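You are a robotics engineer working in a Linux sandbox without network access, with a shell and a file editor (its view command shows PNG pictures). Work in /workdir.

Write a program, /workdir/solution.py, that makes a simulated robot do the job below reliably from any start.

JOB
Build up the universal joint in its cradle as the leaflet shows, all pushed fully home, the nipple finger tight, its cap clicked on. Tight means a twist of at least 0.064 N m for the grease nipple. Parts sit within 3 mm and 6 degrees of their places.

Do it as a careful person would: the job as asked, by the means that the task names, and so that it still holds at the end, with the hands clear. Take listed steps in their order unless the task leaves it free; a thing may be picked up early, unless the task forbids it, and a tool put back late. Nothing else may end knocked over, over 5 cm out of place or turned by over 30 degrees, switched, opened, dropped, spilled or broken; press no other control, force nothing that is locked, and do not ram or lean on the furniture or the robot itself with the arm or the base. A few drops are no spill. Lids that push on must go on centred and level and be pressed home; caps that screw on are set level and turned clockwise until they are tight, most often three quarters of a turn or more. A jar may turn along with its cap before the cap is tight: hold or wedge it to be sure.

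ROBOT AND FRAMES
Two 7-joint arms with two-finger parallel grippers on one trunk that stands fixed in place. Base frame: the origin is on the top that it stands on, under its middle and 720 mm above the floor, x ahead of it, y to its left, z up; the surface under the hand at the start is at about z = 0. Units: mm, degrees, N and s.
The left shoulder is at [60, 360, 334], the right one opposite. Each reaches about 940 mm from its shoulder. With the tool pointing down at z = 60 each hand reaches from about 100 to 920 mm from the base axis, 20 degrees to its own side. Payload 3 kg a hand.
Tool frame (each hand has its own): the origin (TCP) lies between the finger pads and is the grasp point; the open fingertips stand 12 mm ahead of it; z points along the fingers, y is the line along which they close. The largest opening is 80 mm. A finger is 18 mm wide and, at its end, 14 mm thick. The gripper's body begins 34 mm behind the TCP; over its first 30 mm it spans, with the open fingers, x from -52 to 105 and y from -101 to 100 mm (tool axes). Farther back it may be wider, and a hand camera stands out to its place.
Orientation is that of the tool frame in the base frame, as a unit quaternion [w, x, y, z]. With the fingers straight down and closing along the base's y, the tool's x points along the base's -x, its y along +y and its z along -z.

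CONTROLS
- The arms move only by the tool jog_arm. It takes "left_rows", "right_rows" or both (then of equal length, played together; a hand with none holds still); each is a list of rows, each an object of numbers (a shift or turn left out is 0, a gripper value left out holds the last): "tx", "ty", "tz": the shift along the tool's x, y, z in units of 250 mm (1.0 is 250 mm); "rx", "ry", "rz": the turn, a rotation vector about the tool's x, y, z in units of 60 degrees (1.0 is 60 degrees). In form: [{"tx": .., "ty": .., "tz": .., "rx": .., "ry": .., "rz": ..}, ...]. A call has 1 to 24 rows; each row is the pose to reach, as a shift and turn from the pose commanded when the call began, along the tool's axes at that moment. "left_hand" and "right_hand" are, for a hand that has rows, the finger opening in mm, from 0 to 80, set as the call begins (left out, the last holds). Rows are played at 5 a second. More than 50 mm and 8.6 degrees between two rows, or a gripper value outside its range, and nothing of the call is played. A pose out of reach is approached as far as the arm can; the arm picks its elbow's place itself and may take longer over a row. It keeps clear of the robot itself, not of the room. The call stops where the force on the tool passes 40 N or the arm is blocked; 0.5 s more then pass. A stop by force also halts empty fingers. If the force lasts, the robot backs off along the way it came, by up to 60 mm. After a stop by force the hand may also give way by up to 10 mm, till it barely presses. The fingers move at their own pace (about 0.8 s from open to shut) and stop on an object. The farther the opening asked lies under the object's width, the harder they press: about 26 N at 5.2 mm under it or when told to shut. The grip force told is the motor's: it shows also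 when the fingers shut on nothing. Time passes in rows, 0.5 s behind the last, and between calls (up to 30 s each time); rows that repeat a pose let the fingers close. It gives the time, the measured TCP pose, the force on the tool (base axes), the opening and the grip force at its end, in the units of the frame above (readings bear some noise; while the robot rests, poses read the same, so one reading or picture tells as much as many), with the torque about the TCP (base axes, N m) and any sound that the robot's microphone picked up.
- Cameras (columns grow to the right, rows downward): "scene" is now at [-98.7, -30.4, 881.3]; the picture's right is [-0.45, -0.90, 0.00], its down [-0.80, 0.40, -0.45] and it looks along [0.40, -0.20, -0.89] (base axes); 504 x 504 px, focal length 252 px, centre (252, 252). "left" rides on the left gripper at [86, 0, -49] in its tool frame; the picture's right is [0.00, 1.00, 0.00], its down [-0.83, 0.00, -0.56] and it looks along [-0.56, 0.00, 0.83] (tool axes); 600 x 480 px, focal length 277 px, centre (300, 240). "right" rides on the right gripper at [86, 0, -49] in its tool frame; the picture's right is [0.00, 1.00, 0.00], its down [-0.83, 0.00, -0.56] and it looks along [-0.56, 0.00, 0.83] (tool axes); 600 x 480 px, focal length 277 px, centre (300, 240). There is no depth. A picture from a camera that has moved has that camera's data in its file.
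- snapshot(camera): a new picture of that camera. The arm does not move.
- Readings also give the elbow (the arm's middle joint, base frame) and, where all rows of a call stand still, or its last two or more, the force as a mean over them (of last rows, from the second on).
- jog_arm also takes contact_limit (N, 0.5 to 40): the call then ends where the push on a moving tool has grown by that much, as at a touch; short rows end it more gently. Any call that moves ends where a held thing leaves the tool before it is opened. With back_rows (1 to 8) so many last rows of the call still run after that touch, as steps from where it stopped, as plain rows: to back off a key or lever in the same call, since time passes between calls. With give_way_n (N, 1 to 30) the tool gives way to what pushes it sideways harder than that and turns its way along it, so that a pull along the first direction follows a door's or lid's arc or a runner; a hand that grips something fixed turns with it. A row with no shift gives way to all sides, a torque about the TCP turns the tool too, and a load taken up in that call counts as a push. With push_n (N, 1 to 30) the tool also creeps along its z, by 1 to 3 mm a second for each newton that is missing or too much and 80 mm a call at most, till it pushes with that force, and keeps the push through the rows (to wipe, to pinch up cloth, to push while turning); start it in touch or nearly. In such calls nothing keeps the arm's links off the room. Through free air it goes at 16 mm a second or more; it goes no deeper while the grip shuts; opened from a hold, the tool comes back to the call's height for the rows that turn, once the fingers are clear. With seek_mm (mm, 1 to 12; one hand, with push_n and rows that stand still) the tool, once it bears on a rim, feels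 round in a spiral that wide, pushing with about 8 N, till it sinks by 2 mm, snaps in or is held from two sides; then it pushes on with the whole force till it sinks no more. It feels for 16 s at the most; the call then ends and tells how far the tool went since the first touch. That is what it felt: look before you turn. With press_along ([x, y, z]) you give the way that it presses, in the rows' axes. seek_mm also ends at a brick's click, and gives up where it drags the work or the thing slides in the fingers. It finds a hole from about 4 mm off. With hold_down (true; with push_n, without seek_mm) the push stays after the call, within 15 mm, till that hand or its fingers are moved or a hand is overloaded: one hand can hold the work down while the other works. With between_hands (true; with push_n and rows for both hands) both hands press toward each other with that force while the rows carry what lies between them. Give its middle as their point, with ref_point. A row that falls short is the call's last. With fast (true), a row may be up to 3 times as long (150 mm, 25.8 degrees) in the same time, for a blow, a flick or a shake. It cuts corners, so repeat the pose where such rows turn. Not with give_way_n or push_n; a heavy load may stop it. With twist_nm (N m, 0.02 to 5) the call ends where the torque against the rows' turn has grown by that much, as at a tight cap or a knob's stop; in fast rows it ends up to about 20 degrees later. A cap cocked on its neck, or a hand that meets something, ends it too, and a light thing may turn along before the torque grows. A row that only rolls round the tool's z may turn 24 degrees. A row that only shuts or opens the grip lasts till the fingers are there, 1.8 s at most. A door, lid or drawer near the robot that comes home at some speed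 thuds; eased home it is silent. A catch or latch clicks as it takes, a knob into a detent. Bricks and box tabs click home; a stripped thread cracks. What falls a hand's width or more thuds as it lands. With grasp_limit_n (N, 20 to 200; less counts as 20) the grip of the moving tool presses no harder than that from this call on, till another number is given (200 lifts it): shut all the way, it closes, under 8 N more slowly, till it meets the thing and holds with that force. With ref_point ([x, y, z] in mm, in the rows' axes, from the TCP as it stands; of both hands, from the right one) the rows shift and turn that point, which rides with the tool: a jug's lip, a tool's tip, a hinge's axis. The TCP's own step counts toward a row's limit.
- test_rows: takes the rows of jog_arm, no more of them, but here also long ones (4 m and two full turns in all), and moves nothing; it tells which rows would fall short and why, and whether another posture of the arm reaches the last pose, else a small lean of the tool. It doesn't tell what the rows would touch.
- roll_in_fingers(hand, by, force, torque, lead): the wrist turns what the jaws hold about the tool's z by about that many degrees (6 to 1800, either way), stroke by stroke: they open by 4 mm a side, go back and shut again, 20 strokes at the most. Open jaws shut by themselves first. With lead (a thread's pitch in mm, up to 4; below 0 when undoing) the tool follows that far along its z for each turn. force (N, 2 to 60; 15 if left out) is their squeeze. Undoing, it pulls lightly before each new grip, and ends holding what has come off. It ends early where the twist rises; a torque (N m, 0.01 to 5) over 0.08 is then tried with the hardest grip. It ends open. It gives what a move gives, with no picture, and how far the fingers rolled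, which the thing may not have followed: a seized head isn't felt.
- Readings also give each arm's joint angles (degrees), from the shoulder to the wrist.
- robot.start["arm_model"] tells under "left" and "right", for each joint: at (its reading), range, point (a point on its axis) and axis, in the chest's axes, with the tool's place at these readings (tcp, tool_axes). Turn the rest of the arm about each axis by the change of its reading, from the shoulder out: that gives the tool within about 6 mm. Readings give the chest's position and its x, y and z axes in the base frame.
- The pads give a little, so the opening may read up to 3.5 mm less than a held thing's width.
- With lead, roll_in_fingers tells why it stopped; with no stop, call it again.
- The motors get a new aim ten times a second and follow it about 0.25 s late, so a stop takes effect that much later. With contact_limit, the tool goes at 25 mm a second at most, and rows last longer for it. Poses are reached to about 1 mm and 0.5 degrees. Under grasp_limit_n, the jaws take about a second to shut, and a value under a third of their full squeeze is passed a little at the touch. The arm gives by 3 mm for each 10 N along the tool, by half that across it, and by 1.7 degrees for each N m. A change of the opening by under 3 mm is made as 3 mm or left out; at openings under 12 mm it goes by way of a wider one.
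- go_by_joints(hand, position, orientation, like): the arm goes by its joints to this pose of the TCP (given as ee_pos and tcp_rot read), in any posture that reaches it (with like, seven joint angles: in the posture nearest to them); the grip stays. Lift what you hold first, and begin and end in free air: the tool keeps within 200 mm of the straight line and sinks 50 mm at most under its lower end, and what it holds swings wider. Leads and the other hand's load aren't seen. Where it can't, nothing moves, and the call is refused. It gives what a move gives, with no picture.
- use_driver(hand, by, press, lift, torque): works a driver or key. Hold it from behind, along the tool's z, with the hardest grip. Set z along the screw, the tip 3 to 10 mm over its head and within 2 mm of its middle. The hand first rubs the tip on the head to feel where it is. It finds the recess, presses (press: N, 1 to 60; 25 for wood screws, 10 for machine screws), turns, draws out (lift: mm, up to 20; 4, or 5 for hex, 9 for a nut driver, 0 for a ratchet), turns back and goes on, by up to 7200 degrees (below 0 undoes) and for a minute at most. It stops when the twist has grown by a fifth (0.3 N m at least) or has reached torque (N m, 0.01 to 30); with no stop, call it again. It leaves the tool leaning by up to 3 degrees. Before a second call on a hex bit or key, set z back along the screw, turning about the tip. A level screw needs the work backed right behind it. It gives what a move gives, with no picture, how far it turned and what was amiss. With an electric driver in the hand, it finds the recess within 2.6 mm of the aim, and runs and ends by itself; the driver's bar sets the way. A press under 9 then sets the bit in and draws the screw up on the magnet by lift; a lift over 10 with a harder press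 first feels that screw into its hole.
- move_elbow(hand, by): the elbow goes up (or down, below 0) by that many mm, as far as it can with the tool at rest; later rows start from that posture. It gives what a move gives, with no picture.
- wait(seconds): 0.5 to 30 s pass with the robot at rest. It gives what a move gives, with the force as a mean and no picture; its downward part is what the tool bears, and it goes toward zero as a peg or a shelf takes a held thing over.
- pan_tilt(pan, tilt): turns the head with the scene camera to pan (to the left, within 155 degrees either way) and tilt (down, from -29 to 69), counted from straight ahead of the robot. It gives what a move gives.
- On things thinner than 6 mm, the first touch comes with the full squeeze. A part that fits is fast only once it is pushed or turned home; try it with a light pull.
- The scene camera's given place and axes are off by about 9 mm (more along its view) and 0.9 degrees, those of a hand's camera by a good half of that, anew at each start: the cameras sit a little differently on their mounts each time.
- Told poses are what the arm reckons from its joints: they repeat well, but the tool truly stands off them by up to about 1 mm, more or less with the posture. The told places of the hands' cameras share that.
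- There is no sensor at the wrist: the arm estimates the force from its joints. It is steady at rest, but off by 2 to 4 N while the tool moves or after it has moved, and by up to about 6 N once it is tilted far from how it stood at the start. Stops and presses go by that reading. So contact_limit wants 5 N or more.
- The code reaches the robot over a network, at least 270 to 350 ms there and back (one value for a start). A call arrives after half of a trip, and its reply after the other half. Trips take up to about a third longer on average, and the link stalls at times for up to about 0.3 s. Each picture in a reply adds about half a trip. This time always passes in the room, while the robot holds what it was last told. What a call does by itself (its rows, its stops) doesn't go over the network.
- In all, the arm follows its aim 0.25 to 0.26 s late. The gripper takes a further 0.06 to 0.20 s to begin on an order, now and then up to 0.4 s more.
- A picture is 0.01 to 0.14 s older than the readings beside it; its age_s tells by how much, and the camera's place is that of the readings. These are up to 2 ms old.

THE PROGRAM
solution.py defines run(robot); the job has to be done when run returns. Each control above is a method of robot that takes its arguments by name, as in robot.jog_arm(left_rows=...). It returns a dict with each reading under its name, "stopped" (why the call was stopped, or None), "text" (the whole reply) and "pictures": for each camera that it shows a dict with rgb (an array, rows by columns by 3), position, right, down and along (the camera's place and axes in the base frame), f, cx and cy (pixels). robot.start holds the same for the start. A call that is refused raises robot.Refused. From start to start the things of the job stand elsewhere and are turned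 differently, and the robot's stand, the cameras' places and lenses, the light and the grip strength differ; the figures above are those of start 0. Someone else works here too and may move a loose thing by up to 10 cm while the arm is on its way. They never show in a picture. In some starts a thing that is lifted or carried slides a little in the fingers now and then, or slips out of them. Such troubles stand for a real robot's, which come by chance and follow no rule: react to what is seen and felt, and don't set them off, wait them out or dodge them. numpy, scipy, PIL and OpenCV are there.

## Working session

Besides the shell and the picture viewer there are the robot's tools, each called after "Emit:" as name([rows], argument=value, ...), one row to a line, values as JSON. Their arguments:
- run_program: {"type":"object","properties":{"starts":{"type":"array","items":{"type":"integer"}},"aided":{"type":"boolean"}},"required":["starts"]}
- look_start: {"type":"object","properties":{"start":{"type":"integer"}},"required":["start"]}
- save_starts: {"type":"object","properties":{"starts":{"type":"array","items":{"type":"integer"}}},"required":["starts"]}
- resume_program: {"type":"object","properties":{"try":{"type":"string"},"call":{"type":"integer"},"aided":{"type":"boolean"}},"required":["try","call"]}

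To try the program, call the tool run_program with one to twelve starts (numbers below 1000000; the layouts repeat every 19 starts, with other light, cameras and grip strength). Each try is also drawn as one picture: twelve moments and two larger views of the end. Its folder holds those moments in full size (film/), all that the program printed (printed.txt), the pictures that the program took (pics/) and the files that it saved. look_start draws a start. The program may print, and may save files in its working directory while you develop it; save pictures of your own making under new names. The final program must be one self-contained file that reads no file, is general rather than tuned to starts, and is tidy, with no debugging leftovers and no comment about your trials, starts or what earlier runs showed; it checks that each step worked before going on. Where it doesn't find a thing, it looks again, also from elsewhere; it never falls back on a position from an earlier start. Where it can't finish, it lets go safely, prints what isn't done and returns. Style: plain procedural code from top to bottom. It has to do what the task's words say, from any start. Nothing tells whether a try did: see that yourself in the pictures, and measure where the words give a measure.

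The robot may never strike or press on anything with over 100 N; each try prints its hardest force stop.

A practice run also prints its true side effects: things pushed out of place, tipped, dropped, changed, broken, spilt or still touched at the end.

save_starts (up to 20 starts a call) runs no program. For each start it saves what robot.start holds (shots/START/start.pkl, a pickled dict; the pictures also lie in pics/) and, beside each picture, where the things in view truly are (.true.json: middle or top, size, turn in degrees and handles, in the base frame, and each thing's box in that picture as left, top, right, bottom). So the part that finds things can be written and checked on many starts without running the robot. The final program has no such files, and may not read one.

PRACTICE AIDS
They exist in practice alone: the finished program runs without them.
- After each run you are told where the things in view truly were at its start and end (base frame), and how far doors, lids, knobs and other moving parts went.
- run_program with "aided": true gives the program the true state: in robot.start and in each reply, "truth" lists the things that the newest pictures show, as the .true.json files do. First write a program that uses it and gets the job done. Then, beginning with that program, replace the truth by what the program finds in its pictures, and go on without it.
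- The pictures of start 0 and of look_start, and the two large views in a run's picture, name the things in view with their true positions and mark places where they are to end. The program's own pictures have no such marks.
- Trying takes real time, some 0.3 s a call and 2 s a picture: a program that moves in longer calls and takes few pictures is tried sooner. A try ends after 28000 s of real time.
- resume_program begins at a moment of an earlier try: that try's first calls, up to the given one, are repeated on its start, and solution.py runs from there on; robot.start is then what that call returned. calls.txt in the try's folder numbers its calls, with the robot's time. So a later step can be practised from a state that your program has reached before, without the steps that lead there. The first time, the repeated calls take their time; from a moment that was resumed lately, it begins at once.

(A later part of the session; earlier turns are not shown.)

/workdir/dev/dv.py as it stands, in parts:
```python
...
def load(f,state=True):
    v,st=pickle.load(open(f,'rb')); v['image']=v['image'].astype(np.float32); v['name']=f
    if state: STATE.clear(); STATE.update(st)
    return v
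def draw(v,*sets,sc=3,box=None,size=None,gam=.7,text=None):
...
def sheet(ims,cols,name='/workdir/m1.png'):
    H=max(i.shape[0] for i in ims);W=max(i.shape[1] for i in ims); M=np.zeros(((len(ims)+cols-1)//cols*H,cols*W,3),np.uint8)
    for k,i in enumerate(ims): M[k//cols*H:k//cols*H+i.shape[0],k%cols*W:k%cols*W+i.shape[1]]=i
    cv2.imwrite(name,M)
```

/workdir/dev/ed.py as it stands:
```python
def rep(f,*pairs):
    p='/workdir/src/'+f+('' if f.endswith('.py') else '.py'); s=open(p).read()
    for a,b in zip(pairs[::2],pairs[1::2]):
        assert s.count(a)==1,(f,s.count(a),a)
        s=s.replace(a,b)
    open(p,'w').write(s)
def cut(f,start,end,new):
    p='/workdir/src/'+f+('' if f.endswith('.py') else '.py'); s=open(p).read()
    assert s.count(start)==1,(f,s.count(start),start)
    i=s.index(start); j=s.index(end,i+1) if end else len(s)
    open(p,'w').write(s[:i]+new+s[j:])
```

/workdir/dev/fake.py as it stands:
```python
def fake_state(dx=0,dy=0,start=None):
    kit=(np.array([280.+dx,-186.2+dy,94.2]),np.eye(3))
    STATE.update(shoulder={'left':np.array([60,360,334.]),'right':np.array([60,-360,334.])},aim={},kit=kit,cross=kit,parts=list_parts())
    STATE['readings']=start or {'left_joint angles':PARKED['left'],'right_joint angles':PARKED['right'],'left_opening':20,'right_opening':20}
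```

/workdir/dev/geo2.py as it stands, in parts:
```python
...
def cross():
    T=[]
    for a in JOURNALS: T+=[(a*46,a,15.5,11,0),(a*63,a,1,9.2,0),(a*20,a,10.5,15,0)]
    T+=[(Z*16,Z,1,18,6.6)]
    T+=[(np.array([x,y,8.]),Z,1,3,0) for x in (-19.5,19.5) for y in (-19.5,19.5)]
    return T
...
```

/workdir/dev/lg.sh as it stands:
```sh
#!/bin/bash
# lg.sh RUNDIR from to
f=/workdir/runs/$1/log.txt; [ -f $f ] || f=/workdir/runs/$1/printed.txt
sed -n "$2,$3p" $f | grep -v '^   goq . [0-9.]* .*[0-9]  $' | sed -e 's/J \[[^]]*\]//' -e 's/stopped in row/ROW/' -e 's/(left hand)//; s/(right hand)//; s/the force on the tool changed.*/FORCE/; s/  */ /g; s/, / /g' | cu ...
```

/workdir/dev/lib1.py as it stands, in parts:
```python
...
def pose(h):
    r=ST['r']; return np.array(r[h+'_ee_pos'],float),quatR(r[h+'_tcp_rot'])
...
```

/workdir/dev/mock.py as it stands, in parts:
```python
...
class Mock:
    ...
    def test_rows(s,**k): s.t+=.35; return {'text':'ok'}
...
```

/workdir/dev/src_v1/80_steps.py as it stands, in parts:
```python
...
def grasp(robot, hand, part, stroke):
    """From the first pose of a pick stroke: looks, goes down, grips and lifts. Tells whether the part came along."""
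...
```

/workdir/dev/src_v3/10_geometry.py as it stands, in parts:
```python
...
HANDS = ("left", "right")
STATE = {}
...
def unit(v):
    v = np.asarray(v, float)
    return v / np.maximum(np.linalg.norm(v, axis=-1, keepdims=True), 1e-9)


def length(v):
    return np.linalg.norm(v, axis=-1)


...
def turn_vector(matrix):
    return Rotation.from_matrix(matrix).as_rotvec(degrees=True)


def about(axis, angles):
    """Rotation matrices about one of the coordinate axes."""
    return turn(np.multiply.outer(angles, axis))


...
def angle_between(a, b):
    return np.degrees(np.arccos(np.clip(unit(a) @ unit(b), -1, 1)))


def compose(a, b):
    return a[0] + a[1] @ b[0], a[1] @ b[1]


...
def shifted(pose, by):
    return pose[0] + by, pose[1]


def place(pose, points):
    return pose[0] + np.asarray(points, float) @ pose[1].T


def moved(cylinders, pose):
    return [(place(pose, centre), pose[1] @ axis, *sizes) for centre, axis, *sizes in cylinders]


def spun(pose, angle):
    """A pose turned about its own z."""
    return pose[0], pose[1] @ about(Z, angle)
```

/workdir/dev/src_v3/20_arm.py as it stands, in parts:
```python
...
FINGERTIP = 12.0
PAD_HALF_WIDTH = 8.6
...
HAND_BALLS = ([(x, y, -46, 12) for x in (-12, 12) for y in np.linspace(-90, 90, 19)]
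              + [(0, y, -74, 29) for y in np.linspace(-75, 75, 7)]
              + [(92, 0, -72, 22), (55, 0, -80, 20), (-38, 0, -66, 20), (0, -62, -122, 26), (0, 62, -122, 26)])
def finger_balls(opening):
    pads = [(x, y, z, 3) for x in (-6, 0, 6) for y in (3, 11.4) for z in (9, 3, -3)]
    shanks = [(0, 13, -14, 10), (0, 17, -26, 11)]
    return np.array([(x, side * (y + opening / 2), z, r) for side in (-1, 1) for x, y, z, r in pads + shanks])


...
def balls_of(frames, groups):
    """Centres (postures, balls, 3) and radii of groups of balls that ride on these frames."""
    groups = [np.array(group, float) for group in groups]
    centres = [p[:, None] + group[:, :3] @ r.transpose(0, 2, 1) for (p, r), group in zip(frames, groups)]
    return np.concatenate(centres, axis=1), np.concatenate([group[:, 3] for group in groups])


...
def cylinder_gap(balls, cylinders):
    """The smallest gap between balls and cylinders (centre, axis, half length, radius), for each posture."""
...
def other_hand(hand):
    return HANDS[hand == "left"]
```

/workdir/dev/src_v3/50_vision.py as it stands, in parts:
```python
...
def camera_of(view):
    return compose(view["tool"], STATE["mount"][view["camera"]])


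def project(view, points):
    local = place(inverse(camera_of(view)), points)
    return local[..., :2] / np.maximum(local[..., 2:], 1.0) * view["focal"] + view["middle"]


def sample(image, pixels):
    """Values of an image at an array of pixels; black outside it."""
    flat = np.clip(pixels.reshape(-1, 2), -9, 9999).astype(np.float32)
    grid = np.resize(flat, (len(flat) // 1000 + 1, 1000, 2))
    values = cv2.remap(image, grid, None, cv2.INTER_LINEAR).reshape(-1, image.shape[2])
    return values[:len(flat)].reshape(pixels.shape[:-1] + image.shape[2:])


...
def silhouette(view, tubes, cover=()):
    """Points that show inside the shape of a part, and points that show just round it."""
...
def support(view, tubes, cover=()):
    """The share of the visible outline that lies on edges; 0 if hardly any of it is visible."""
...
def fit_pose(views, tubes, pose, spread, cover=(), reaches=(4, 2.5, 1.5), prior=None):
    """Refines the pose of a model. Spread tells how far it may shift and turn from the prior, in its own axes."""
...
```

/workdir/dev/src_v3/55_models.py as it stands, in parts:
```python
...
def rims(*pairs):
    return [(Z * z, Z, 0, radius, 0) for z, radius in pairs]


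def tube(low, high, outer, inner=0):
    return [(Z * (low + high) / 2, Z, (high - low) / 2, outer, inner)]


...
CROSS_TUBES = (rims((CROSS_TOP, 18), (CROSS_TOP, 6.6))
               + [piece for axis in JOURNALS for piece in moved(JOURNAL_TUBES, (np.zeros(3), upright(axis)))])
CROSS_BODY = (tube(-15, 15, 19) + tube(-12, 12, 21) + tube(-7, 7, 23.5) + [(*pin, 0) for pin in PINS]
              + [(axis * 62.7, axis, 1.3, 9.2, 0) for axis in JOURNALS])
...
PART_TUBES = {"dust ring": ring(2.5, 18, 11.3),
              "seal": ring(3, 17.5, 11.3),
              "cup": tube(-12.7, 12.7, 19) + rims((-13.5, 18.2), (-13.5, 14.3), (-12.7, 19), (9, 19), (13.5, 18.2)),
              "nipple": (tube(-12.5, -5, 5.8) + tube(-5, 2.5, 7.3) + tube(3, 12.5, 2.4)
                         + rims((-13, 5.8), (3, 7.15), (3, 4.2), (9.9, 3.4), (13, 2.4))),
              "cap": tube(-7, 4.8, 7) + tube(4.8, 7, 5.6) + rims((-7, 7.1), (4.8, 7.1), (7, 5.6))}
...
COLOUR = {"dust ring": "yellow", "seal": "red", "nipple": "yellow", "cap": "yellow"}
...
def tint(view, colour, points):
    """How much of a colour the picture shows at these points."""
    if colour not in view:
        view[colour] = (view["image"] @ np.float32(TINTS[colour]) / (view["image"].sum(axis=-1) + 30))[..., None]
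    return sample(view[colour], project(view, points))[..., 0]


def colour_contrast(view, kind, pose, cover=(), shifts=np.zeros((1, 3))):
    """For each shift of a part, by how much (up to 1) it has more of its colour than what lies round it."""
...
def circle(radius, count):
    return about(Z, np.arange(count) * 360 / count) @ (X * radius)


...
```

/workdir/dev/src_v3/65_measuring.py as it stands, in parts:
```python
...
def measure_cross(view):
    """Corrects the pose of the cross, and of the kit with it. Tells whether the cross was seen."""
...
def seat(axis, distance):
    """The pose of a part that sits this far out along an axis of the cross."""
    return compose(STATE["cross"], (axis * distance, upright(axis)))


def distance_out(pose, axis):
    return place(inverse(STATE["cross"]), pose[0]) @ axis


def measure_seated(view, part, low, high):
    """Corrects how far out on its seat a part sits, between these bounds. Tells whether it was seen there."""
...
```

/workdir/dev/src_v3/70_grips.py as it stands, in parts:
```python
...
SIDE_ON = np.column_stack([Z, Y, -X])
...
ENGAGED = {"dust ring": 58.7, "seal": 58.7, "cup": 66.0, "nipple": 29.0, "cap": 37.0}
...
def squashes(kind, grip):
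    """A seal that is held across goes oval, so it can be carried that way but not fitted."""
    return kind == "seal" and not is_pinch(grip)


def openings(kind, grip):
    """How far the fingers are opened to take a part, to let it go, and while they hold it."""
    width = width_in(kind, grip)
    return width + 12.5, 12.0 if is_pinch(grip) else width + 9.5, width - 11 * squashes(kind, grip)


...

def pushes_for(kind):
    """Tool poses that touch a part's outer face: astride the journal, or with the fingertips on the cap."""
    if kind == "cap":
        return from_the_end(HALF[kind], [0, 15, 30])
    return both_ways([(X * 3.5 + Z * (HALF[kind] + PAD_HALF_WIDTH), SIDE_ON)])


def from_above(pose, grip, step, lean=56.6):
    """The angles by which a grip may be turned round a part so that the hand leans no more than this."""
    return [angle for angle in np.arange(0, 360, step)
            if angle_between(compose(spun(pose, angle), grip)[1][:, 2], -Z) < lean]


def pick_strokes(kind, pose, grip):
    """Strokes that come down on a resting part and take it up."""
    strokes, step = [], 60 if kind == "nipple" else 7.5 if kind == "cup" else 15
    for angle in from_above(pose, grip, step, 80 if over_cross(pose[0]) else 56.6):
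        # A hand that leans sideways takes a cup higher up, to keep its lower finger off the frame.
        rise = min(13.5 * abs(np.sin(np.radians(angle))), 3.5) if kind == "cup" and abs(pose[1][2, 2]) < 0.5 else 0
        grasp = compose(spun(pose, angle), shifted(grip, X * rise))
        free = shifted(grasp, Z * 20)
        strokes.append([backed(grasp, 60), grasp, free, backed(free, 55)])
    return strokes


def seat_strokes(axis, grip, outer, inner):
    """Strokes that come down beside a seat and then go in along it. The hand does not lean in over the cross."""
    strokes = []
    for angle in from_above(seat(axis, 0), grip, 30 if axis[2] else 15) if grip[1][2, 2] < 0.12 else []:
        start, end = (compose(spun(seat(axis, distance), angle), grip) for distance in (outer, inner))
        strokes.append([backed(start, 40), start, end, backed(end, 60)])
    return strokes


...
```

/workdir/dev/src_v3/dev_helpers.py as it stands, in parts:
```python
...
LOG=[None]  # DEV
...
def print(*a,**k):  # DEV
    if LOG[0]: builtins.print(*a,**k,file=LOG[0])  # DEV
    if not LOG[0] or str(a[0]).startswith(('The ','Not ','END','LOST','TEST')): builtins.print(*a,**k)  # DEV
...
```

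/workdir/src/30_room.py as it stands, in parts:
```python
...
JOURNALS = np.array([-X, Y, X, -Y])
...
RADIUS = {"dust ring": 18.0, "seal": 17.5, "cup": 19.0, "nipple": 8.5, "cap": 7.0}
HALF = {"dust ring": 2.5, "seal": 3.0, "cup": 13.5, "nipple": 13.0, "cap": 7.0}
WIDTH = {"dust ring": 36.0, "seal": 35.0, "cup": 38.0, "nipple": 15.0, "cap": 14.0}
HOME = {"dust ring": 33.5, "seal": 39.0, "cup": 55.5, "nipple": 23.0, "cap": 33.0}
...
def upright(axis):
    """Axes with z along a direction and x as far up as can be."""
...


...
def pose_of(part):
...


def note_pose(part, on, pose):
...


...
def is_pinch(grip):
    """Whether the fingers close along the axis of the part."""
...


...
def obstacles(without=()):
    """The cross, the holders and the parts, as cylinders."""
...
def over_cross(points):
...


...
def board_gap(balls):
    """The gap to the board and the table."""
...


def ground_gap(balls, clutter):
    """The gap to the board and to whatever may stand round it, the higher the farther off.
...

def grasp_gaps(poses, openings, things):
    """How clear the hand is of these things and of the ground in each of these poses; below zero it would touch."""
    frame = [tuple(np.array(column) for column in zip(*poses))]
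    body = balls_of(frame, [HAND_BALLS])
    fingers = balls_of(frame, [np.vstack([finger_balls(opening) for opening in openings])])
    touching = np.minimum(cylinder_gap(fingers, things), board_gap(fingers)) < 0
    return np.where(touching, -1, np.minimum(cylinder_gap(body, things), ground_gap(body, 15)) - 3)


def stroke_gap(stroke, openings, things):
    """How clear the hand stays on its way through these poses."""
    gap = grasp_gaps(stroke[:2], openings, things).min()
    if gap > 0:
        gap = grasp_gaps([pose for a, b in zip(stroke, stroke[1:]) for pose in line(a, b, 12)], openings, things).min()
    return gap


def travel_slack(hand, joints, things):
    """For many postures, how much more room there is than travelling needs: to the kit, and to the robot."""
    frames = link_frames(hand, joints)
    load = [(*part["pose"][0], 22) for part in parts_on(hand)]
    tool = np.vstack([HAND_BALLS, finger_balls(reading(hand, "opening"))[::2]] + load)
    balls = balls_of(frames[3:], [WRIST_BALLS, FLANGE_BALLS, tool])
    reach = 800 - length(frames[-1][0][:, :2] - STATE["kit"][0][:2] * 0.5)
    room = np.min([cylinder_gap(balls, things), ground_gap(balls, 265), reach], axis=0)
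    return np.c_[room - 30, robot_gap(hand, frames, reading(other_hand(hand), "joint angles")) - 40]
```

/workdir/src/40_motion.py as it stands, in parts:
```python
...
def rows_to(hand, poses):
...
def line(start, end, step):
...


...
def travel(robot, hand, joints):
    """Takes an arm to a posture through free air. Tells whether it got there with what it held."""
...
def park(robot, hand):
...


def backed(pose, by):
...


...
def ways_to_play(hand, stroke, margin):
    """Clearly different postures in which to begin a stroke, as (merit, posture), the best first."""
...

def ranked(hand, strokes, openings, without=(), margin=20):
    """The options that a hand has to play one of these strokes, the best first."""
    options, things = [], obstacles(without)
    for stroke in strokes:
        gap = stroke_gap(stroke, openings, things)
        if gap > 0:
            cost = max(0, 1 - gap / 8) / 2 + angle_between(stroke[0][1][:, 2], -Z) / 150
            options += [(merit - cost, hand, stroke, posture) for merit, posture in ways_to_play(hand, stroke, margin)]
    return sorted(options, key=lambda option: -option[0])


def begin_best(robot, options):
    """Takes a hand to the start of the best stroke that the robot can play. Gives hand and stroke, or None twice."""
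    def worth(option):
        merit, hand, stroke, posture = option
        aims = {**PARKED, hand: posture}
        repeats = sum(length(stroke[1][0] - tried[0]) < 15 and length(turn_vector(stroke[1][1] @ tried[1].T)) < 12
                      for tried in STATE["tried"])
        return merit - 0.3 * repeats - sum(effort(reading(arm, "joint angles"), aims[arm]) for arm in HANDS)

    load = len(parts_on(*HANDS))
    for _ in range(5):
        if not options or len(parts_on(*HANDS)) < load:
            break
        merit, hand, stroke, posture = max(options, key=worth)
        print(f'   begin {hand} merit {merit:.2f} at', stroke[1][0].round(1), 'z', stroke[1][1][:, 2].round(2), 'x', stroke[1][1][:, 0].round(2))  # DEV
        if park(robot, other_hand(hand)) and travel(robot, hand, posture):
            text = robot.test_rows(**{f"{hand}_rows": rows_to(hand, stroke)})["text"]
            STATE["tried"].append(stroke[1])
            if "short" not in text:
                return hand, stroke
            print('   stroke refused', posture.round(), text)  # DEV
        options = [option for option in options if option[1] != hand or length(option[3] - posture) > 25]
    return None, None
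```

View /workdir/m1.png

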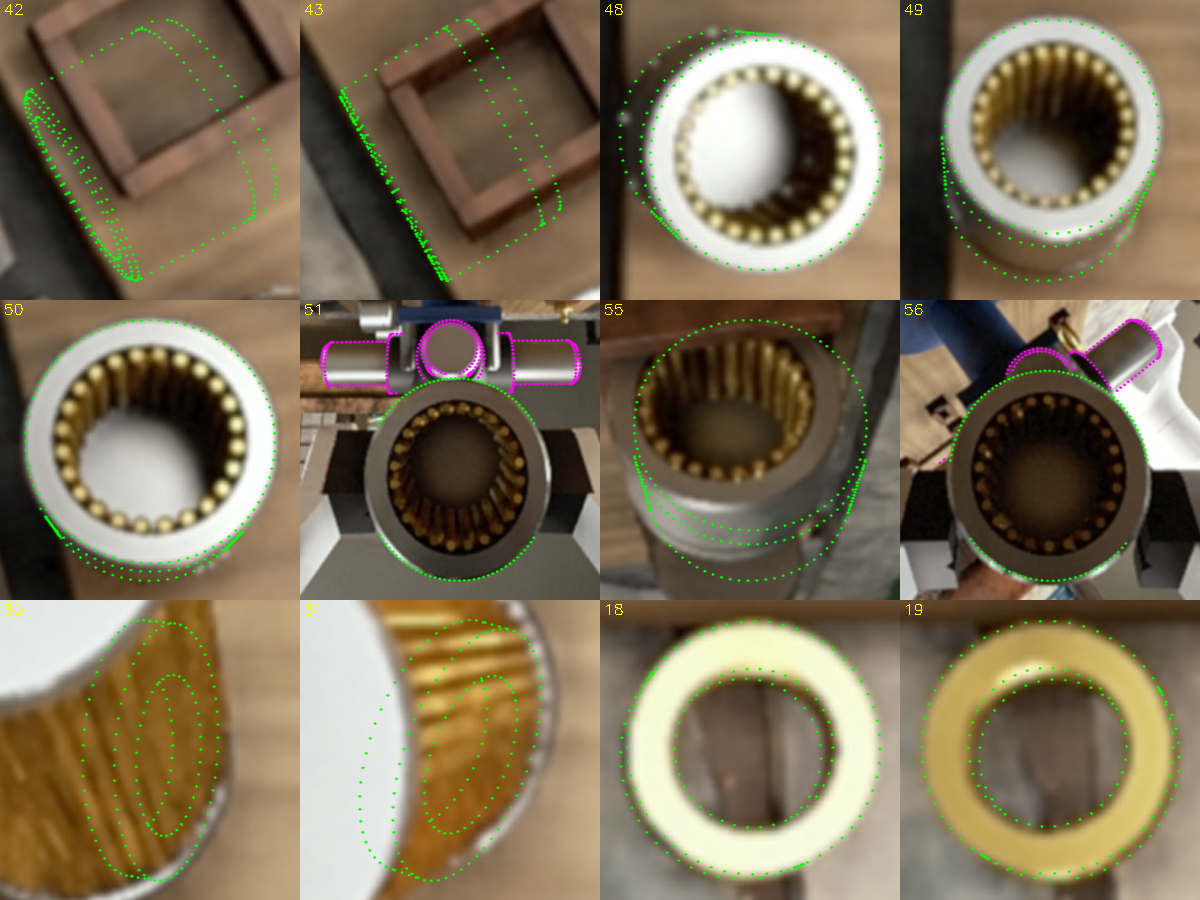

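```bash
cd /workdir; cat > dev/t_ex.py <<'EOF'
# lists all close looks of the runs, with the truth
import glob,re,pickle
out=[]
for f in sorted(glob.glob('/workdir/runs/0[2-9][0-9]_start*/log.txt')):
    kind=None
    for l in open(f,errors='ignore'):
        m=re.match(r'STEP (dust ring|seal|cup|nipple|cap)',l)
        if m: kind=m.group(1)
        m=re.match(r'\s+examined \[(.*?)\] \[(.*?)\] (\S+) (.*)',l)
        if m and m.group(2):
            try: truth=eval(m.group(4))
            except Exception: truth=[]
            out.append((f[:-8],kind,[float(x) for x in m.group(1).split()],[int(x) for x in m.group(2).split(',')],m.group(3),truth))
pickle.dump(out,open('/workdir/dev/ex.pkl','wb'))
import collections
print(len(out),collections.Counter((k,r,any(k.split()[-1] in t[0] for t in tr)) for _,k,_,_,r,tr in out))
EOF
python3 dev/t_ex.py
cat > dev/t_mouth.py <<'EOF'
exec(open('/workdir/dev/dv.py').read()); LOG[0]=open('/dev/null','w')
import re
rows=[]
for run in sorted(glob.glob('/workdir/runs/025_start*'))[:8]:
    for l in open(run+'/log.txt',errors='ignore'):
        m=re.match(r'\s+(resting|held) v(\d+) cup',l)
        if not m: continue
        v=load(f'{run}/v{int(m.group(2)):03d}.pkl')
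        cups=[p for p in STATE['parts'] if p['kind']=='cup' and p['on'] in (('kit',) if m.group(1)=='resting' else HANDS)]
        if not cups: continue
        p=min(cups,key=lambda p:length(pose_of(p)[0]-v['tool'][0]))
        (measure_resting if m.group(1)=='resting' else measure_held)(v,p); pose=pose_of(p)
        facing=unit(camera_of(v)[0]-pose[0])@pose[1][:,2]
        end=Z*np.sign(facing)*13.5
        br=lambda r: sample(v['image'],project(v,place(pose,end+circle(r,36)))).mean(-1)
        step=np.median(abs(br(16.2)-br(12))/(br(16.2)+br(12)+10)); 
        yel=np.mean([tint(v,'yellow',place(pose,end+circle(r,36))).mean() for r in (11.5,13)])-tint(v,'yellow',place(pose,end+circle(16.2,36))).mean()
        sup=support(v,moved(rims((end[2],14.3)),pose))
        rows.append((facing,step,yel,sup))
rows=np.array(rows)
for name,s in (('closed',rows[:,0]>0),('open',rows[:,0]<0)):
    builtins.print(name,s.sum()); builtins.print(np.percentile(abs(rows[s])*[1,1,0,1]+rows[s]*[0,0,1,0],[0,5,50,95,100],axis=0).round(2))
EOF
python3 dev/t_mouth.py
```

```text
68 Counter({('seal', 'False', False): 16, ('cup', 'False', False): 14, ('seal', 'True', True): 13, ('dust ring', 'True', True): 4, ('cup', 'True', False): 3, ('nipple', 'True', True): 3, ('nipple', 'True', False): 3, ('dust ring', 'False', False): 3, ('seal', 'False', True): 2, ('nipple', 'False', False): 2, ('cap', 'True', False): 2, ('dust ring', 'False', True): 1, ('dust ring', 'True', False): 1, ('seal', 'True', False): 1})Traceback (most recent call last):
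  File "/workdir/dev/t_mouth.py", line 5, in <module>
    for l in open(run+'/log.txt',errors='ignore'):
             ~~~~^^^^^^^^^^^^^^^^^^^^^^^^^^^^^^^^
FileNotFoundError: [Errno 2] No such file or directory: '/workdir/runs/025_start19/log.txt'
```

```bash
cd /workdir; sed -i "s#open(run+'/log.txt',errors='ignore')#open(run+'/printed.txt',errors='ignore')#" dev/t_mouth.py; python3 dev/t_mouth.py; du -sh runs; df -h . | tail -1
```

```text
closed 57
[[ 0.43  0.01 -0.01  0.  ]
 [ 0.44  0.01 -0.    0.  ]
 [ 0.79  0.02  0.    0.01]
 [ 0.97  0.04  0.01  0.23]
 [ 0.98  0.13  0.02  0.27]]
open 47
[[ 0.09  0.02 -0.03  0.3 ]
 [ 0.13  0.11 -0.01  0.41]
 [ 0.49  0.23  0.04  0.68]
 [ 0.6   0.33  0.11  0.93]
 [ 0.66  0.44  0.17  1.  ]]
2.8G	runs
/dev/vda        252G  4.3G   77G   6% /
```

```bash
cd /workdir; for s in 19 20 22; do echo "== $s"; n=$(grep -n "^STEP cap" runs/033_start$s/log.txt | head -1 | cut -d: -f1); dev/lg.sh 033_start$s $n 5000 150 | grep -v "goq\|begin\|jog.*\] $\|^ jog" | uniq | head -34; done
```

```text
== 19
STEP cap [0. 0. 1.] None kit 564.3 calls 225
 plan [0. 0. 1.] 79 0.92
 resting v48 cap [ 422. -439.15 22.65] [-1.71 -1.28 -0.01] [0. 0. 1.] support 0.90 contrast 0.97
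STEP cap [0. 0. 1.] [0. 0. 1.] right 589.2 calls 236
The cap has slipped out of the fingers.
TEST drop cap mid [16. 16. 71.] -> [([80.0 62.0 -73.0] 82.0 0)]
STEP cap [0. 0. 1.] [0. 0. 1.] None 596.8 calls 241
 kit [ 279.96 -190.57 94.83] [ 0.01 0. -0.22] [0.76]
 cross v50 [ 281.05 -190.63 95.31] [ 0.03 0.01 -0.67] 0.76
 seated v50 cap [0. 0. 1.] 31.48 tilt 0.1 support 0.45 contrast 0.94
STEP cap [0. 0. 1.] [0. 0. 1.] cross 611.1 calls 248
 cross v51 [ 281.94 -189.1 94.98] [-0.03 0.03 -0.91] 0.73
 pushed to 28.62 [0.7 2. 5.5]
 cross v52 [ 281.79 -189.35 95.1 ] [-0.02 0.03 -0.95] 0.75
 seated v52 cap [0. 0. 1.] 31.63 tilt 0.1 support 0.45 contrast 0.59
TEST cap [0. 0. 1.] cross 71 calls 260
END 634.9
== 20
STEP cap [0. 0. 1.] None kit 1064.0 calls 366
 plan [0. 0. 1.] 108 1.13
 resting v82 cap [ 462.81 -355.11 22.49] [-0.13 -1.41 0. ] [ 0. -0. 1.] support 0.86 contrast 0.83
STEP cap [0. 0. 1.] None None 1078.9 calls 372
 kit [ 331.06 -236.79 94.51] [-0.03 0.05 -0.19] [0.79]
 loose cap [ 462.7 -355.5 22.4] [0.01 0. 1. ]
 support 0.80 contrast 0.90
 support 0.70 contrast 0.85
 examined [ 463. -357. 26.] [84 85] True []
STEP cap [0. 0. 1.] None kit 1102.8 calls 384
 plan [0. 0. 1.] 109 1.12
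 resting v86 cap [ 462.48 -355.36 22.53] [-0.21 0.11 0.02] [ 0. -0. 1.] support 0.90 contrast 0.79
STEP cap [0. 0. 1.] None None 1119.3 calls 389
 kit [ 331.5 -235.56 94.56] [-0.03 0.06 -0.13] [0.76]
 loose cap [ 462.8 -354.7 21.8] [-0.01 -0.09 -1. ]
 support 0.60 contrast 0.86
 support 0.87 contrast 0.81
 examined [ 463. -354. 26.] [88 89] True []
STEP cap [0. 0. 1.] None kit 1145.2 calls 400
 plan [0. 0. 1.] 0 -2
STEP cap [0. 0. 1.] None kit 1145.2 calls 400
 plan [0. 0. 1.] 0 -2
STEP cap [0. 0. 1.] None kit 1145.2 calls 400
 plan [0. 0. 1.] 0 -2
STEP cap [0. 0. 1.] None kit 1145.2 calls 400
 plan [0. 0. 1.] 0 -2
STEP cap [0. 0. 1.] None kit 1145.2 calls 400
 plan [0. 0. 1.] 0 -2
STEP cap [0. 0. 1.] None kit 1145.2 calls 400
 plan [0. 0. 1.] 0 -2
STEP cap [0. 0. 1.] None kit 1145.2 calls 400
 plan [0. 0. 1.] 0 -2
STEP cap [0. 0. 1.] None kit 1145.2 calls 400
 plan [0. 0. 1.] 0 -2
== 22
STEP cap [0. 0. 1.] None kit 847.8 calls 330
 plan [0. 0. 1.] 3 -0.25
 resting v73 cap [ 182.77 -316.44 7.75] [ 1.96 -0.91 -0.13] [-0. 0. 1.] support 0.89 contrast 1.00
STEP cap [0. 0. 1.] [0. 0. 1.] left 862.5 calls 337
The cap has slipped out of the fingers.
TEST drop cap mid [ 2. -14. 82.] -> [([12.0 -150.0 -73.0] 91.0 90)]
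STEP cap [0. 0. 1.] [0. 0. 1.] None 870.8 calls 343
 kit [ 330.71 -185.27 94.86] [-0.03 0.08 -0.1 ] [0.77]
 cross v75 [ 329.81 -185.43 94.42] [ 0.03 -0.02 -0.16] 0.81
 seated v75 cap [0. 0. 1.] 31.66 tilt 0.2 support 0.59 contrast 0.95
STEP cap [0. 0. 1.] [0. 0. 1.] cross 886.0 calls 350
 cross v76 [ 329.97 -186.13 94.15] [ 0.02 -0. -0.15] 0.77
 pushed to 28.85 [-1.4 2.9 7.5]
 cross v77 [ 329.83 -186.05 93.98] [ 0.02 0.02 -0.16] 0.83
 seated v77 cap [0. 0. 1.] 31.66 tilt 0.2 support 0.44 contrast 0.62
TEST cap [0. 0. 1.] cross 52 calls 357
END 900.2
```

```bash
cd /workdir; grep -ah -B3 "seated v[0-9]* cap" runs/02[0-5]_start*/printed.txt | grep -a "seated v[0-9]* cap\|pushed to\|taken to" | cut -c1-120 | tail -32; grep -ah "seated v[0-9]* nipple" runs/025_start*/printed.txt runs/033*/log.txt | cut -c1-120 | tail -22;  n=$(grep -n "^STEP cap" runs/033_start20/log.txt | head -1 | cut -d: -f1); dev/lg.sh 033_start20 $n $((n+12)) 170
```

```text
   taken to 32.81 snap
   seated v44 cap [0. 0. 1.] 33.85 tilt 0.2 0.85
   taken to 33.19 snap
   seated v41 cap [0. 0. 1.] 33.26 tilt 0.1 0.83
   taken to 34.44 snap
   seated v95 cap [0. 0. 1.] 33.34 tilt 0.3      support 0.60 contrast 1.00
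   taken to 33.05 snap
   seated v91 cap [0. 0. 1.] 34.26 tilt 0.3      support 0.94 contrast 0.98
   taken to 34.4 snap
   seated v89 cap [0. 0. 1.] 33.98 tilt 0.1      support 0.84 contrast 0.69
   taken to 31.94 snap
   seated v95 cap [0. 0. 1.] 34.87 tilt 0.8      support 0.77 contrast 1.00
   pushed to 33.12 [-0.6 -0.2 11.1]
   seated v97 cap [0. 0. 1.] 33.71 tilt 0.1      support 0.88 contrast 0.90
   taken to 33.28 snap
   seated v96 cap [0. 0. 1.] 34.16 tilt 0.1      support 0.80 contrast 1.00
   taken to 32.05 snap
   seated v97 cap [0. 0. 1.] 34.36 tilt 0.1      support 0.80 contrast 1.00
   pushed to 33.95 [ 0.5 -0.9  1.9]
   seated v99 cap [0. 0. 1.] 33.74 tilt 0.1      support 0.79 contrast 0.89
   taken to 34.34 snap
   seated v87 cap [0. 0. 1.] 34.29 tilt 0.2      support 0.72 contrast 1.00
   taken to 33.71 snap
   seated v90 cap [0. 0. 1.] 33.68 tilt 0.6      support 0.80 contrast 0.72
   taken to 32.53 snap
   seated v91 cap [0. 0. 1.] 34.23 tilt 0.4      support 0.87 contrast 1.00
   taken to 33.84 snap
   seated v87 cap [0. 0. 1.] 33.98 tilt 0.3      support 0.78 contrast 0.68
   seated v82 nipple [0. 0. 1.] 28.33 tilt 0.4      support 0.89 contrast 0.90
   seated v83 nipple [0. 0. 1.] 28.37 tilt 0.2      support 0.81 contrast 0.94
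   seated v85 nipple [0. 0. 1.] 23.86 tilt 0.2      support 0.90 contrast 0.85
   seated v81 nipple [0. 0. 1.] 29.2 tilt 0.3      support 0.93 contrast 0.96
   seated v82 nipple [0. 0. 1.] 28.28 tilt 0.4      support 0.81 contrast 0.88
   seated v84 nipple [0. 0. 1.] 23.99 tilt 0.1      support 0.66 contrast 0.92
   seated v79 nipple [0. 0. 1.] 28.86 tilt 0.6      support 0.84 contrast 0.88
   seated v80 nipple [0. 0. 1.] 28.66 tilt 0.6      support 0.78 contrast 0.93
   seated v82 nipple [0. 0. 1.] 24.16 tilt 0.2      support 0.86 contrast 0.87
   seated v38 nipple [0. 0. 1.] 21.06 tilt 0.2      support 0.61 contrast 0.00
   seated v44 nipple [0. 0. 1.] 28.02 tilt 0.4      support 0.88 contrast 0.85
   seated v45 nipple [0. 0. 1.] 27.84 tilt 0.1      support 0.77 contrast 0.95
   seated v47 nipple [0. 0. 1.] 23.56 tilt 0.2      support 0.85 contrast 0.93
   seated v66 nipple [0. 0. 1.] 28.64 tilt 0.3      support 0.33 contrast 0.00
   seated v78 nipple [0. 0. 1.] 27.78 tilt 0.5      support 0.73 contrast 0.84
   seated v79 nipple [0. 0. 1.] 27.67 tilt 0.7      support 0.73 contrast 0.94
   seated v81 nipple [0. 0. 1.] 23.28 tilt 0.3      support 0.88 contrast 0.92
   seated v53 nipple [0. 0. 1.] 22.11 tilt 0.3      support 0.59 contrast 0.00
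   seated v69 nipple [0. 0. 1.] 27.66 tilt 0.3      support 0.72 contrast 0.69
   seated v70 nipple [0. 0. 1.] 27.91 tilt 0.3      support 0.90 contrast 0.96
   seated v72 nipple [0. 0. 1.] 23.38 tilt 0.3      support 0.87 contrast 0.91
   seated v67 nipple [0. 0. 1.] 22.3 tilt 0.4      support 0.55 contrast 0.00
STEP cap [0. 0. 1.] None kit 1064.0 calls 366
 plan [0. 0. 1.] 108 1.13
 begin left merit 1.12 at [ 462.9 -353.7 31.3] z [ 0.18 -0.18 -0.97] x [ 0.68 -0.68 0.26]
 resting v82 cap [ 462.81 -355.11 22.49] [-0.13 -1.41 0. ] [ 0. -0. 1.] support 0.86 contrast 0.83
 jog l 1077.1 [460.9 -353.4 40.4] e [-1.9 1.7 9.1 0.3] F [-0.9 2.3 1.3] op 27.3 0.0 ROW 13 : FORCE
 jog l 1078.9 [450.2 -342.2 98.6] e [0.2 -0.0 0.3 0.1] F [-0.9 0.8 -0.4] op 27.5 0.1 
STEP cap [0. 0. 1.] None None 1078.9 calls 372
 begin left merit 0.95 at [ 298.9 -174.4 305.9] z [ 0.28 -0.48 -0.83] x [ 0.41 -0.72 0.56]
 kit [ 331.06 -236.79 94.51] [-0.03 0.05 -0.19] [0.79]
```

```bash
cd /workdir; cat > dev/t.py <<'EOF'
exec(open('/workdir/dev/dv.py').read())
def wire(things):
    P=[]
    for c,a,h,r in things:
        for s in (-1,1): P.append(c+a*h*s+circle(r,30)@upright(a).T)
    return np.vstack(P)
ims=[]
for f,pt,half in (('033_start20/v082',(105,-150,-70),60),('033_start20/v086',(105,-150,-70),60),('033_start30/v043',(20,-229,-72),60),('033_start30/v068',(0,0,-60),110),('033_start30/v037',(0,0,-60),110),('033_start30/v050',(20,-229,-72),70)):
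    v=load(f'/workdir/runs/{f}.pkl'); c=project(v,place(STATE['kit'],pt))
    ims.append(draw(v,wire(obstacles(STATE['parts'])),box=np.r_[c-half,c+half],size=420))
sheet(ims,3)
EOF
python3 dev/t.py
```

```text
(no output)
```

View /workdir/m1.png

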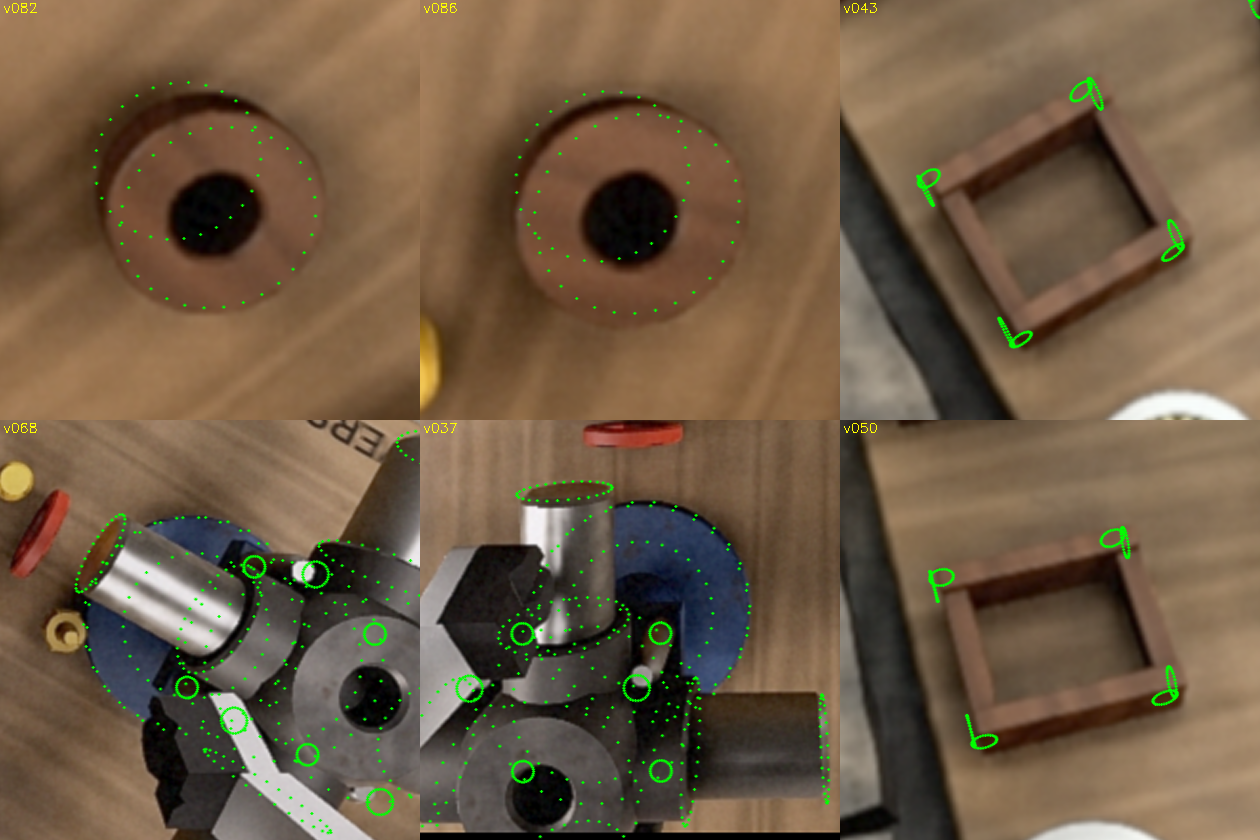

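```bash
cd /workdir; cat > dev/t.py <<'EOF'
exec(open('/workdir/dev/dv.py').read()); LOG[0]=open('/dev/null','w')
import re
L=[]
for run in sorted(glob.glob('/workdir/runs/025_start*'))+sorted(glob.glob('/workdir/runs/033_start*')):
    f=run+'/log.txt' if os.path.exists(run+'/log.txt') else run+'/printed.txt'
    txt=open(f,errors='ignore').read()
    for m in re.finditer(r'seated v(\d+) cap',txt): L.append((run,int(m.group(1)),'cap' if '025' in run else 'bare'))
    for m in list(re.finditer(r'seated v(\d+) nipple \S+ \S+ \S+ 2[34]',txt))[-1:]: L.append((run,int(m.group(1)),'bare')); L.append((run,int(m.group(1))+1,'bare'))
ims=[]
for run,n,what in L:
    try: v=load(f'{run}/v{n:03d}.pkl')
    except FileNotFoundError: continue
    nip,cap=STATE['parts'][-2:]; 
    if nip['on']!='cross': continue
    if not measure_cross(v): continue
    note_pose(nip,'cross',seat(Z,23.5)); cap['seat']=Z; note_pose(cap,'cross',seat(Z,33))
    seen=measure_seated(v,cap,31.5,42); d=distance_out(pose_of(cap),Z)
    cover=moved(CROSS_TUBES+CROSS_BODY,STATE['cross'])
    sc=support(v,moved(PART_TUBES['cap'],pose_of(cap)),cover)
    top=tube(3,12.5,2.4)+rims((3,4.2),(9.9,3.4),(13,2.4))
    pose=fit_pose([v],PART_TUBES['nipple'],seat(Z,23.5),np.array([.3,.3,1,1,1,.1]),cover,(2.5,1.5))
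    sn=support(v,moved(top,pose),cover); sn2=support(v,moved(PART_TUBES['nipple'],pose),cover)
    ins=silhouette(v,moved(PART_TUBES['cap'],pose_of(cap)))[0]; t=tint(v,'yellow',ins)
    builtins.print(run[-11:],n,what,seen,'d %.1f cap %.2f niptop %.2f nip %.2f'%(d,sc,sn,sn2),'tint',np.percentile(t,[10,50]).round(2) if len(t) else '', 'dist',round(length(camera_of(v)[0]-pose[0])))
EOF
python3 dev/t.py | sort -k3,3 -s
```

```text
025_start19 90 bare True d 33.7 cap 0.41 niptop 0.81 nip 0.80 tint [0.03 0.2 ] dist 154
025_start19 91 bare True d 31.7 cap 0.57 niptop 0.90 nip 0.92 tint [0.18 0.21] dist 167
025_start21 86 bare False d 33.0 cap 0.40 niptop 0.76 nip 0.81 tint [0.05 0.22] dist 145
025_start21 87 bare True d 31.7 cap 0.54 niptop 0.90 nip 0.89 tint [0.19 0.22] dist 167
025_start22 84 bare False d 33.0 cap 0.41 niptop 0.81 nip 0.86 tint [0.02 0.22] dist 140
025_start22 85 bare True d 31.8 cap 0.54 niptop 0.83 nip 0.86 tint [0.18 0.22] dist 166
025_start23 90 bare True d 31.8 cap 0.49 niptop 0.86 nip 0.89 tint [0.04 0.17] dist 140
025_start23 91 bare True d 31.9 cap 0.65 niptop 0.90 nip 0.94 tint [0.18 0.21] dist 166
025_start26 82 bare False d 33.0 cap 0.45 niptop 0.87 nip 0.91 tint [0.02 0.14] dist 138
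025_start26 83 bare True d 31.8 cap 0.42 niptop 0.82 nip 0.82 tint [0.18 0.22] dist 168
025_start28 91 bare True d 34.1 cap 0.49 niptop 0.79 nip 0.83 tint [0.02 0.19] dist 148
025_start28 92 bare True d 32.0 cap 0.61 niptop 0.88 nip 0.91 tint [0.18 0.22] dist 167
025_start30 92 bare False d 33.0 cap 0.44 niptop 0.87 nip 0.86 tint [0.02 0.19] dist 151
025_start30 93 bare True d 31.7 cap 0.63 niptop 0.90 nip 0.94 tint [0.17 0.19] dist 167
025_start32 82 bare False d 33.0 cap 0.43 niptop 0.84 nip 0.84 tint [0.04 0.22] dist 140
025_start32 83 bare True d 31.7 cap 0.59 niptop 0.89 nip 0.93 tint [0.19 0.21] dist 168
025_start33 85 bare False d 33.0 cap 0.43 niptop 0.93 nip 0.88 tint [0.02 0.2 ] dist 152
025_start33 86 bare True d 31.9 cap 0.53 niptop 0.89 nip 0.89 tint [0.18 0.21] dist 167
025_start34 84 bare False d 33.0 cap 0.21 niptop 0.69 nip 0.67 tint [0.03 0.2 ] dist 158
025_start34 85 bare True d 30.9 cap 0.63 niptop 0.93 nip 0.96 tint [0.13 0.15] dist 167
025_start35 82 bare False d 33.0 cap 0.41 niptop 0.81 nip 0.86 tint [0.04 0.2 ] dist 146
025_start35 83 bare True d 30.6 cap 0.65 niptop 0.92 nip 0.95 tint [0.17 0.19] dist 168
033_start19 50 bare True d 31.4 cap 0.51 niptop 0.91 nip 0.89 tint [0.18 0.22] dist 166
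033_start19 52 bare True d 31.7 cap 0.49 niptop 0.90 nip 0.91 tint [0.04 0.21] dist 170
033_start19 47 bare True d 33.4 cap 0.53 niptop 0.87 nip 0.86 tint [0.02 0.2 ] dist 153
033_start20 81 bare True d 33.1 cap 0.47 niptop 0.84 nip 0.88 tint [0.05 0.2 ] dist 144
033_start22 75 bare True d 31.6 cap 0.59 niptop 0.90 nip 0.93 tint [0.18 0.22] dist 166
033_start22 77 bare True d 31.5 cap 0.44 niptop 0.77 nip 0.75 tint [0.02 0.21] dist 156
033_start22 72 bare False d 33.0 cap 0.41 niptop 0.80 nip 0.86 tint [0.03 0.22] dist 140
025_start19 95 cap True d 33.5 cap 0.57 niptop 0.06 nip 0.27 tint [0.28 0.29] dist 165
025_start21 91 cap True d 34.3 cap 0.82 niptop 0.00 nip 0.20 tint [0.27 0.31] dist 155
025_start22 89 cap True d 34.0 cap 0.83 niptop 0.42 nip 0.52 tint [0.25 0.32] dist 144
025_start23 95 cap True d 34.9 cap 0.74 niptop 0.09 nip 0.32 tint [0.28 0.29] dist 147
025_start23 97 cap True d 33.7 cap 0.90 niptop 0.30 nip 0.45 tint [0.25 0.28] dist 159
025_start28 96 cap True d 34.1 cap 0.81 niptop 0.07 nip 0.32 tint [0.28 0.3 ] dist 148
025_start30 97 cap True d 34.6 cap 0.81 niptop 0.00 nip 0.19 tint [0.25 0.26] dist 158
025_start30 99 cap True d 33.7 cap 0.79 niptop 0.23 nip 0.40 tint [0.27 0.31] dist 171
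025_start32 87 cap True d 34.4 cap 0.71 niptop 0.12 nip 0.33 tint [0.27 0.29] dist 164
025_start33 90 cap True d 33.7 cap 0.79 niptop 0.62 nip 0.60 tint [0.24 0.3 ] dist 156
025_start34 91 cap True d 34.2 cap 0.88 niptop 0.03 nip 0.29 tint [0.26 0.27] dist 170
025_start35 87 cap True d 34.0 cap 0.74 niptop 0.05 nip 0.29 tint [0.28 0.33] dist 146
```

```bash
cd /workdir; cat > dev/t.py <<'EOF'
exec(open('/workdir/dev/dv.py').read()); LOG[0]=open('/dev/null','w')
import re,copy,collections
R=collections.defaultdict(list)
def is_seen(view, kind, pose, cover, least):
    share = support(view, moved(PART_TUBES[kind], pose), cover)
    LAST[:]=[share, colour_contrast(view, kind, pose, cover)[0] if kind in COLOUR else share]; return True
LAST=[]
for run in sorted(glob.glob('/workdir/runs/025_start*')):
    txt=open(run+'/printed.txt',errors='ignore').read()
    c=collections.Counter(re.findall(r'seated v(\d+) (dust ring|seal|cup)',txt))
    for (n,kind) in [k for k,v in c.items() if v==4]+[(2,None)]:
        v=load(f'{run}/v{int(n):03d}.pkl') if kind else None
        if not kind:
            v=load(f'{run}/v002.pkl'); st=dict(STATE); load(f'{run}/v009.pkl'); STATE['readings']=st['readings']
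        measure_cross(v)
        for ax in JOURNALS:
            for k,tag in ((kind,'there'),({None:'dust ring','dust ring':'seal','seal':'cup','cup':None}[kind],'absent')):
                if not k: continue
                ps=[p for p in STATE['parts'] if p['kind']==k and (tag=='absent' or p['on']=='cross' and p['seat']@ax>.9)]
                if not ps: continue
                p=ps[0]; keepp=dict(p); p['seat']=ax
                measure_seated(v,p,HOME[k]-1.5,ENGAGED[k]+5); R[k,tag].append(list(LAST)); p.update(keepp)
for k,v in sorted(R.items()): builtins.print(k,len(v)); builtins.print(np.percentile(v,[0,5,50,95,100],axis=0).T.round(2))
EOF
python3 dev/t.py
```

```text
('cup', 'absent') 40
[[0.22 0.24 0.36 0.47 0.53]
 [0.22 0.24 0.36 0.47 0.53]]
('cup', 'there') 136
[[0.34 0.76 0.84 0.95 0.98]
 [0.34 0.76 0.84 0.95 0.98]]
('dust ring', 'absent') 48
[[ 0.27  0.28  0.45  0.64  0.74]
 [-0.06 -0.06 -0.01  0.    0.19]]
('dust ring', 'there') 28
[[0.72 0.77 0.83 0.93 0.97]
 [0.32 0.34 0.49 0.77 0.83]]
('seal', 'absent') 28
[[ 0.17  0.19  0.38  0.52  0.58]
 [-0.04 -0.01  0.    0.01  0.03]]
('seal', 'there') 40
[[0.58 0.68 0.95 1.   1.  ]
 [0.39 0.44 0.66 0.81 0.83]]
```

```bash
cd /workdir; python3 - <<'EOF'
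exec(open('/workdir/dev/ed.py').read())
# ---- room: finger clearance as its own figure
cut('30_room','def grasp_gaps','def travel_slack','''def grasp_gaps(poses, openings, things):
    """How clear of these things the hand is in each of these poses, and how clear its fingers are.

    The first figure is below zero if anything would touch, the ground included.
    """
    frame = [tuple(np.array(column) for column in zip(*poses))]
    body = balls_of(frame, [HAND_BALLS])
    fingers = balls_of(frame, [np.vstack([finger_balls(opening) for opening in openings])])
    body_gap, finger_gap = np.minimum(cylinder_gap(body, things), ground_gap(body, 15)), cylinder_gap(fingers, things)
    return np.where(np.minimum(finger_gap, board_gap(fingers)) < 0, -1, body_gap - 3), finger_gap


def stroke_gaps(stroke, openings, things):
    """How clear the hand and its fingers stay on their way through these poses."""
    if grasp_gaps(stroke[:2], openings, things)[0].min() < 0:
        return -1, -1
    poses = [pose for a, b in zip(stroke, stroke[1:]) for pose in line(a, b, 12)]
    return np.min(grasp_gaps(poses, openings, things), axis=1)


''')
cut('40_motion','def ranked','def begin_best','''def repeats(stroke):
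    """How often a stroke much like this one has been begun for the part in hand."""
    return sum(length(stroke[1][0] - tried[0]) < 15 and length(turn_vector(stroke[1][1] @ tried[1].T)) < 12
               for tried in STATE["tried"])


def ranked(hand, strokes, openings, without=(), margin=20):
    """The options that a hand has to play one of these strokes, the best first."""
    options, things = [], obstacles(without)
    gaps = [stroke_gaps(stroke, openings, things) for stroke in strokes]
    plenty = min(max([finger_gap for gap, finger_gap in gaps if gap > 0], default=0), 4)
    for stroke, (gap, finger_gap) in zip(strokes, gaps):
        if gap > 0:
            cost = (max(0, 8 - gap) / 16 + max(0, plenty - finger_gap) / 10 + 0.3 * repeats(stroke)
                    + angle_between(stroke[0][1][:, 2], -Z) / 150)
            options += [(merit - cost, hand, stroke, posture) for merit, posture in ways_to_play(hand, stroke, margin)]
    return sorted(options, key=lambda option: -option[0])


''')
rep('40_motion','''        repeats = sum(length(stroke[1][0] - tried[0]) < 15 and length(turn_vector(stroke[1][1] @ tried[1].T)) < 12
                      for tried in STATE["tried"])
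        return merit - 0.3 * repeats - sum(''','''        return merit - sum(''',
'''        if park(robot, other_hand(hand)) and travel(robot, hand, posture):
            text = robot.test_rows(**{f"{hand}_rows": rows_to(hand, stroke)})["text"]
            STATE["tried"].append(stroke[1])
''','''        STATE["tried"].append(stroke[1])
        if park(robot, other_hand(hand)) and travel(robot, hand, posture):
            text = robot.test_rows(**{f"{hand}_rows": rows_to(hand, stroke)})["text"]
''')
# ---- grips
rep('70_grips','''    return width + 12.5, 12.0 if is_pinch(grip) else width + 9.5, width - 11 * squashes(kind, grip)''',
'''    return width + 12.5, width + (6.5 if is_pinch(grip) else 9.5), width - 11 * squashes(kind, grip)''')
cut('70_grips','def pushes_for','    """Tool poses that touch','''def rescue_grips(kind, cover):
    """Grips of all sorts, across a part and along it, that hold a point of it this far inside the edge of the pads."""
    span, wall = min(HALF[kind] - 0.5, WIDTH[kind] / 4), RADIUS[kind] - 3.5 if RADIUS[kind] > 10 else 0
    across = [(axes, np.outer([-span, span], Z)) for axes in about(Y, np.arange(0, 360, 15)) @ SIDE_ON]
    along = [(SIDE_ON @ about(Z, angle), circle(wall, 24)) for angle in (-90, 90)]
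    return [[(min(points, key=lambda point: point @ axes @ (side, 0, 1))
              - axes @ (side * (PAD_HALF_WIDTH - cover), 0, FINGERTIP - cover), axes)
             for axes, points in sort for side in (-1, 0, 1)] for sort in (across, along)]


def pushes_for(kind):
''')
cut('70_grips','def pick_strokes','def seat_strokes','''def lifting(grasp, lift):
    """The stroke that comes down to a grasp, lifts what it holds and backs away."""
    free = shifted(grasp, Z * lift)
    return [backed(grasp, 60), grasp, free, backed(free, 55)]


def grasps_round(kind, pose, grip):
    """A grip turned every way round a resting part from which the hand can come down on it."""
    step = 60 if kind == "nipple" else 7.5 if kind == "cup" else 15
    angles = from_above(pose, grip, step, 80 if over_cross(pose[0]) else 56.6)
    return [compose(spun(pose, angle), grip) for angle in angles]


def pick_strokes(kind, pose, grip):
    """A hand that leans sideways takes a lying cup higher up, to keep its lower finger off the frame."""
    grasps = grasps_round(kind, pose, grip)
    if kind == "cup" and abs(pose[1][2, 2]) < 0.5:
        grasps = [shifted(grasp, unit(np.cross(np.cross(pose[1][:, 2], grasp[0] - pose[0]), pose[1][:, 2]))
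                          * min(13.5 * abs(grasp[1][2, 1]), 3.5)) for grasp in grasps]
    return [lifting(grasp, 20) for grasp in grasps]


''')
EOF
grep -n "rise" src/*.py; python3 - <<'EOF'
import numpy as np
print(1)
EOF
```

```text
1
```

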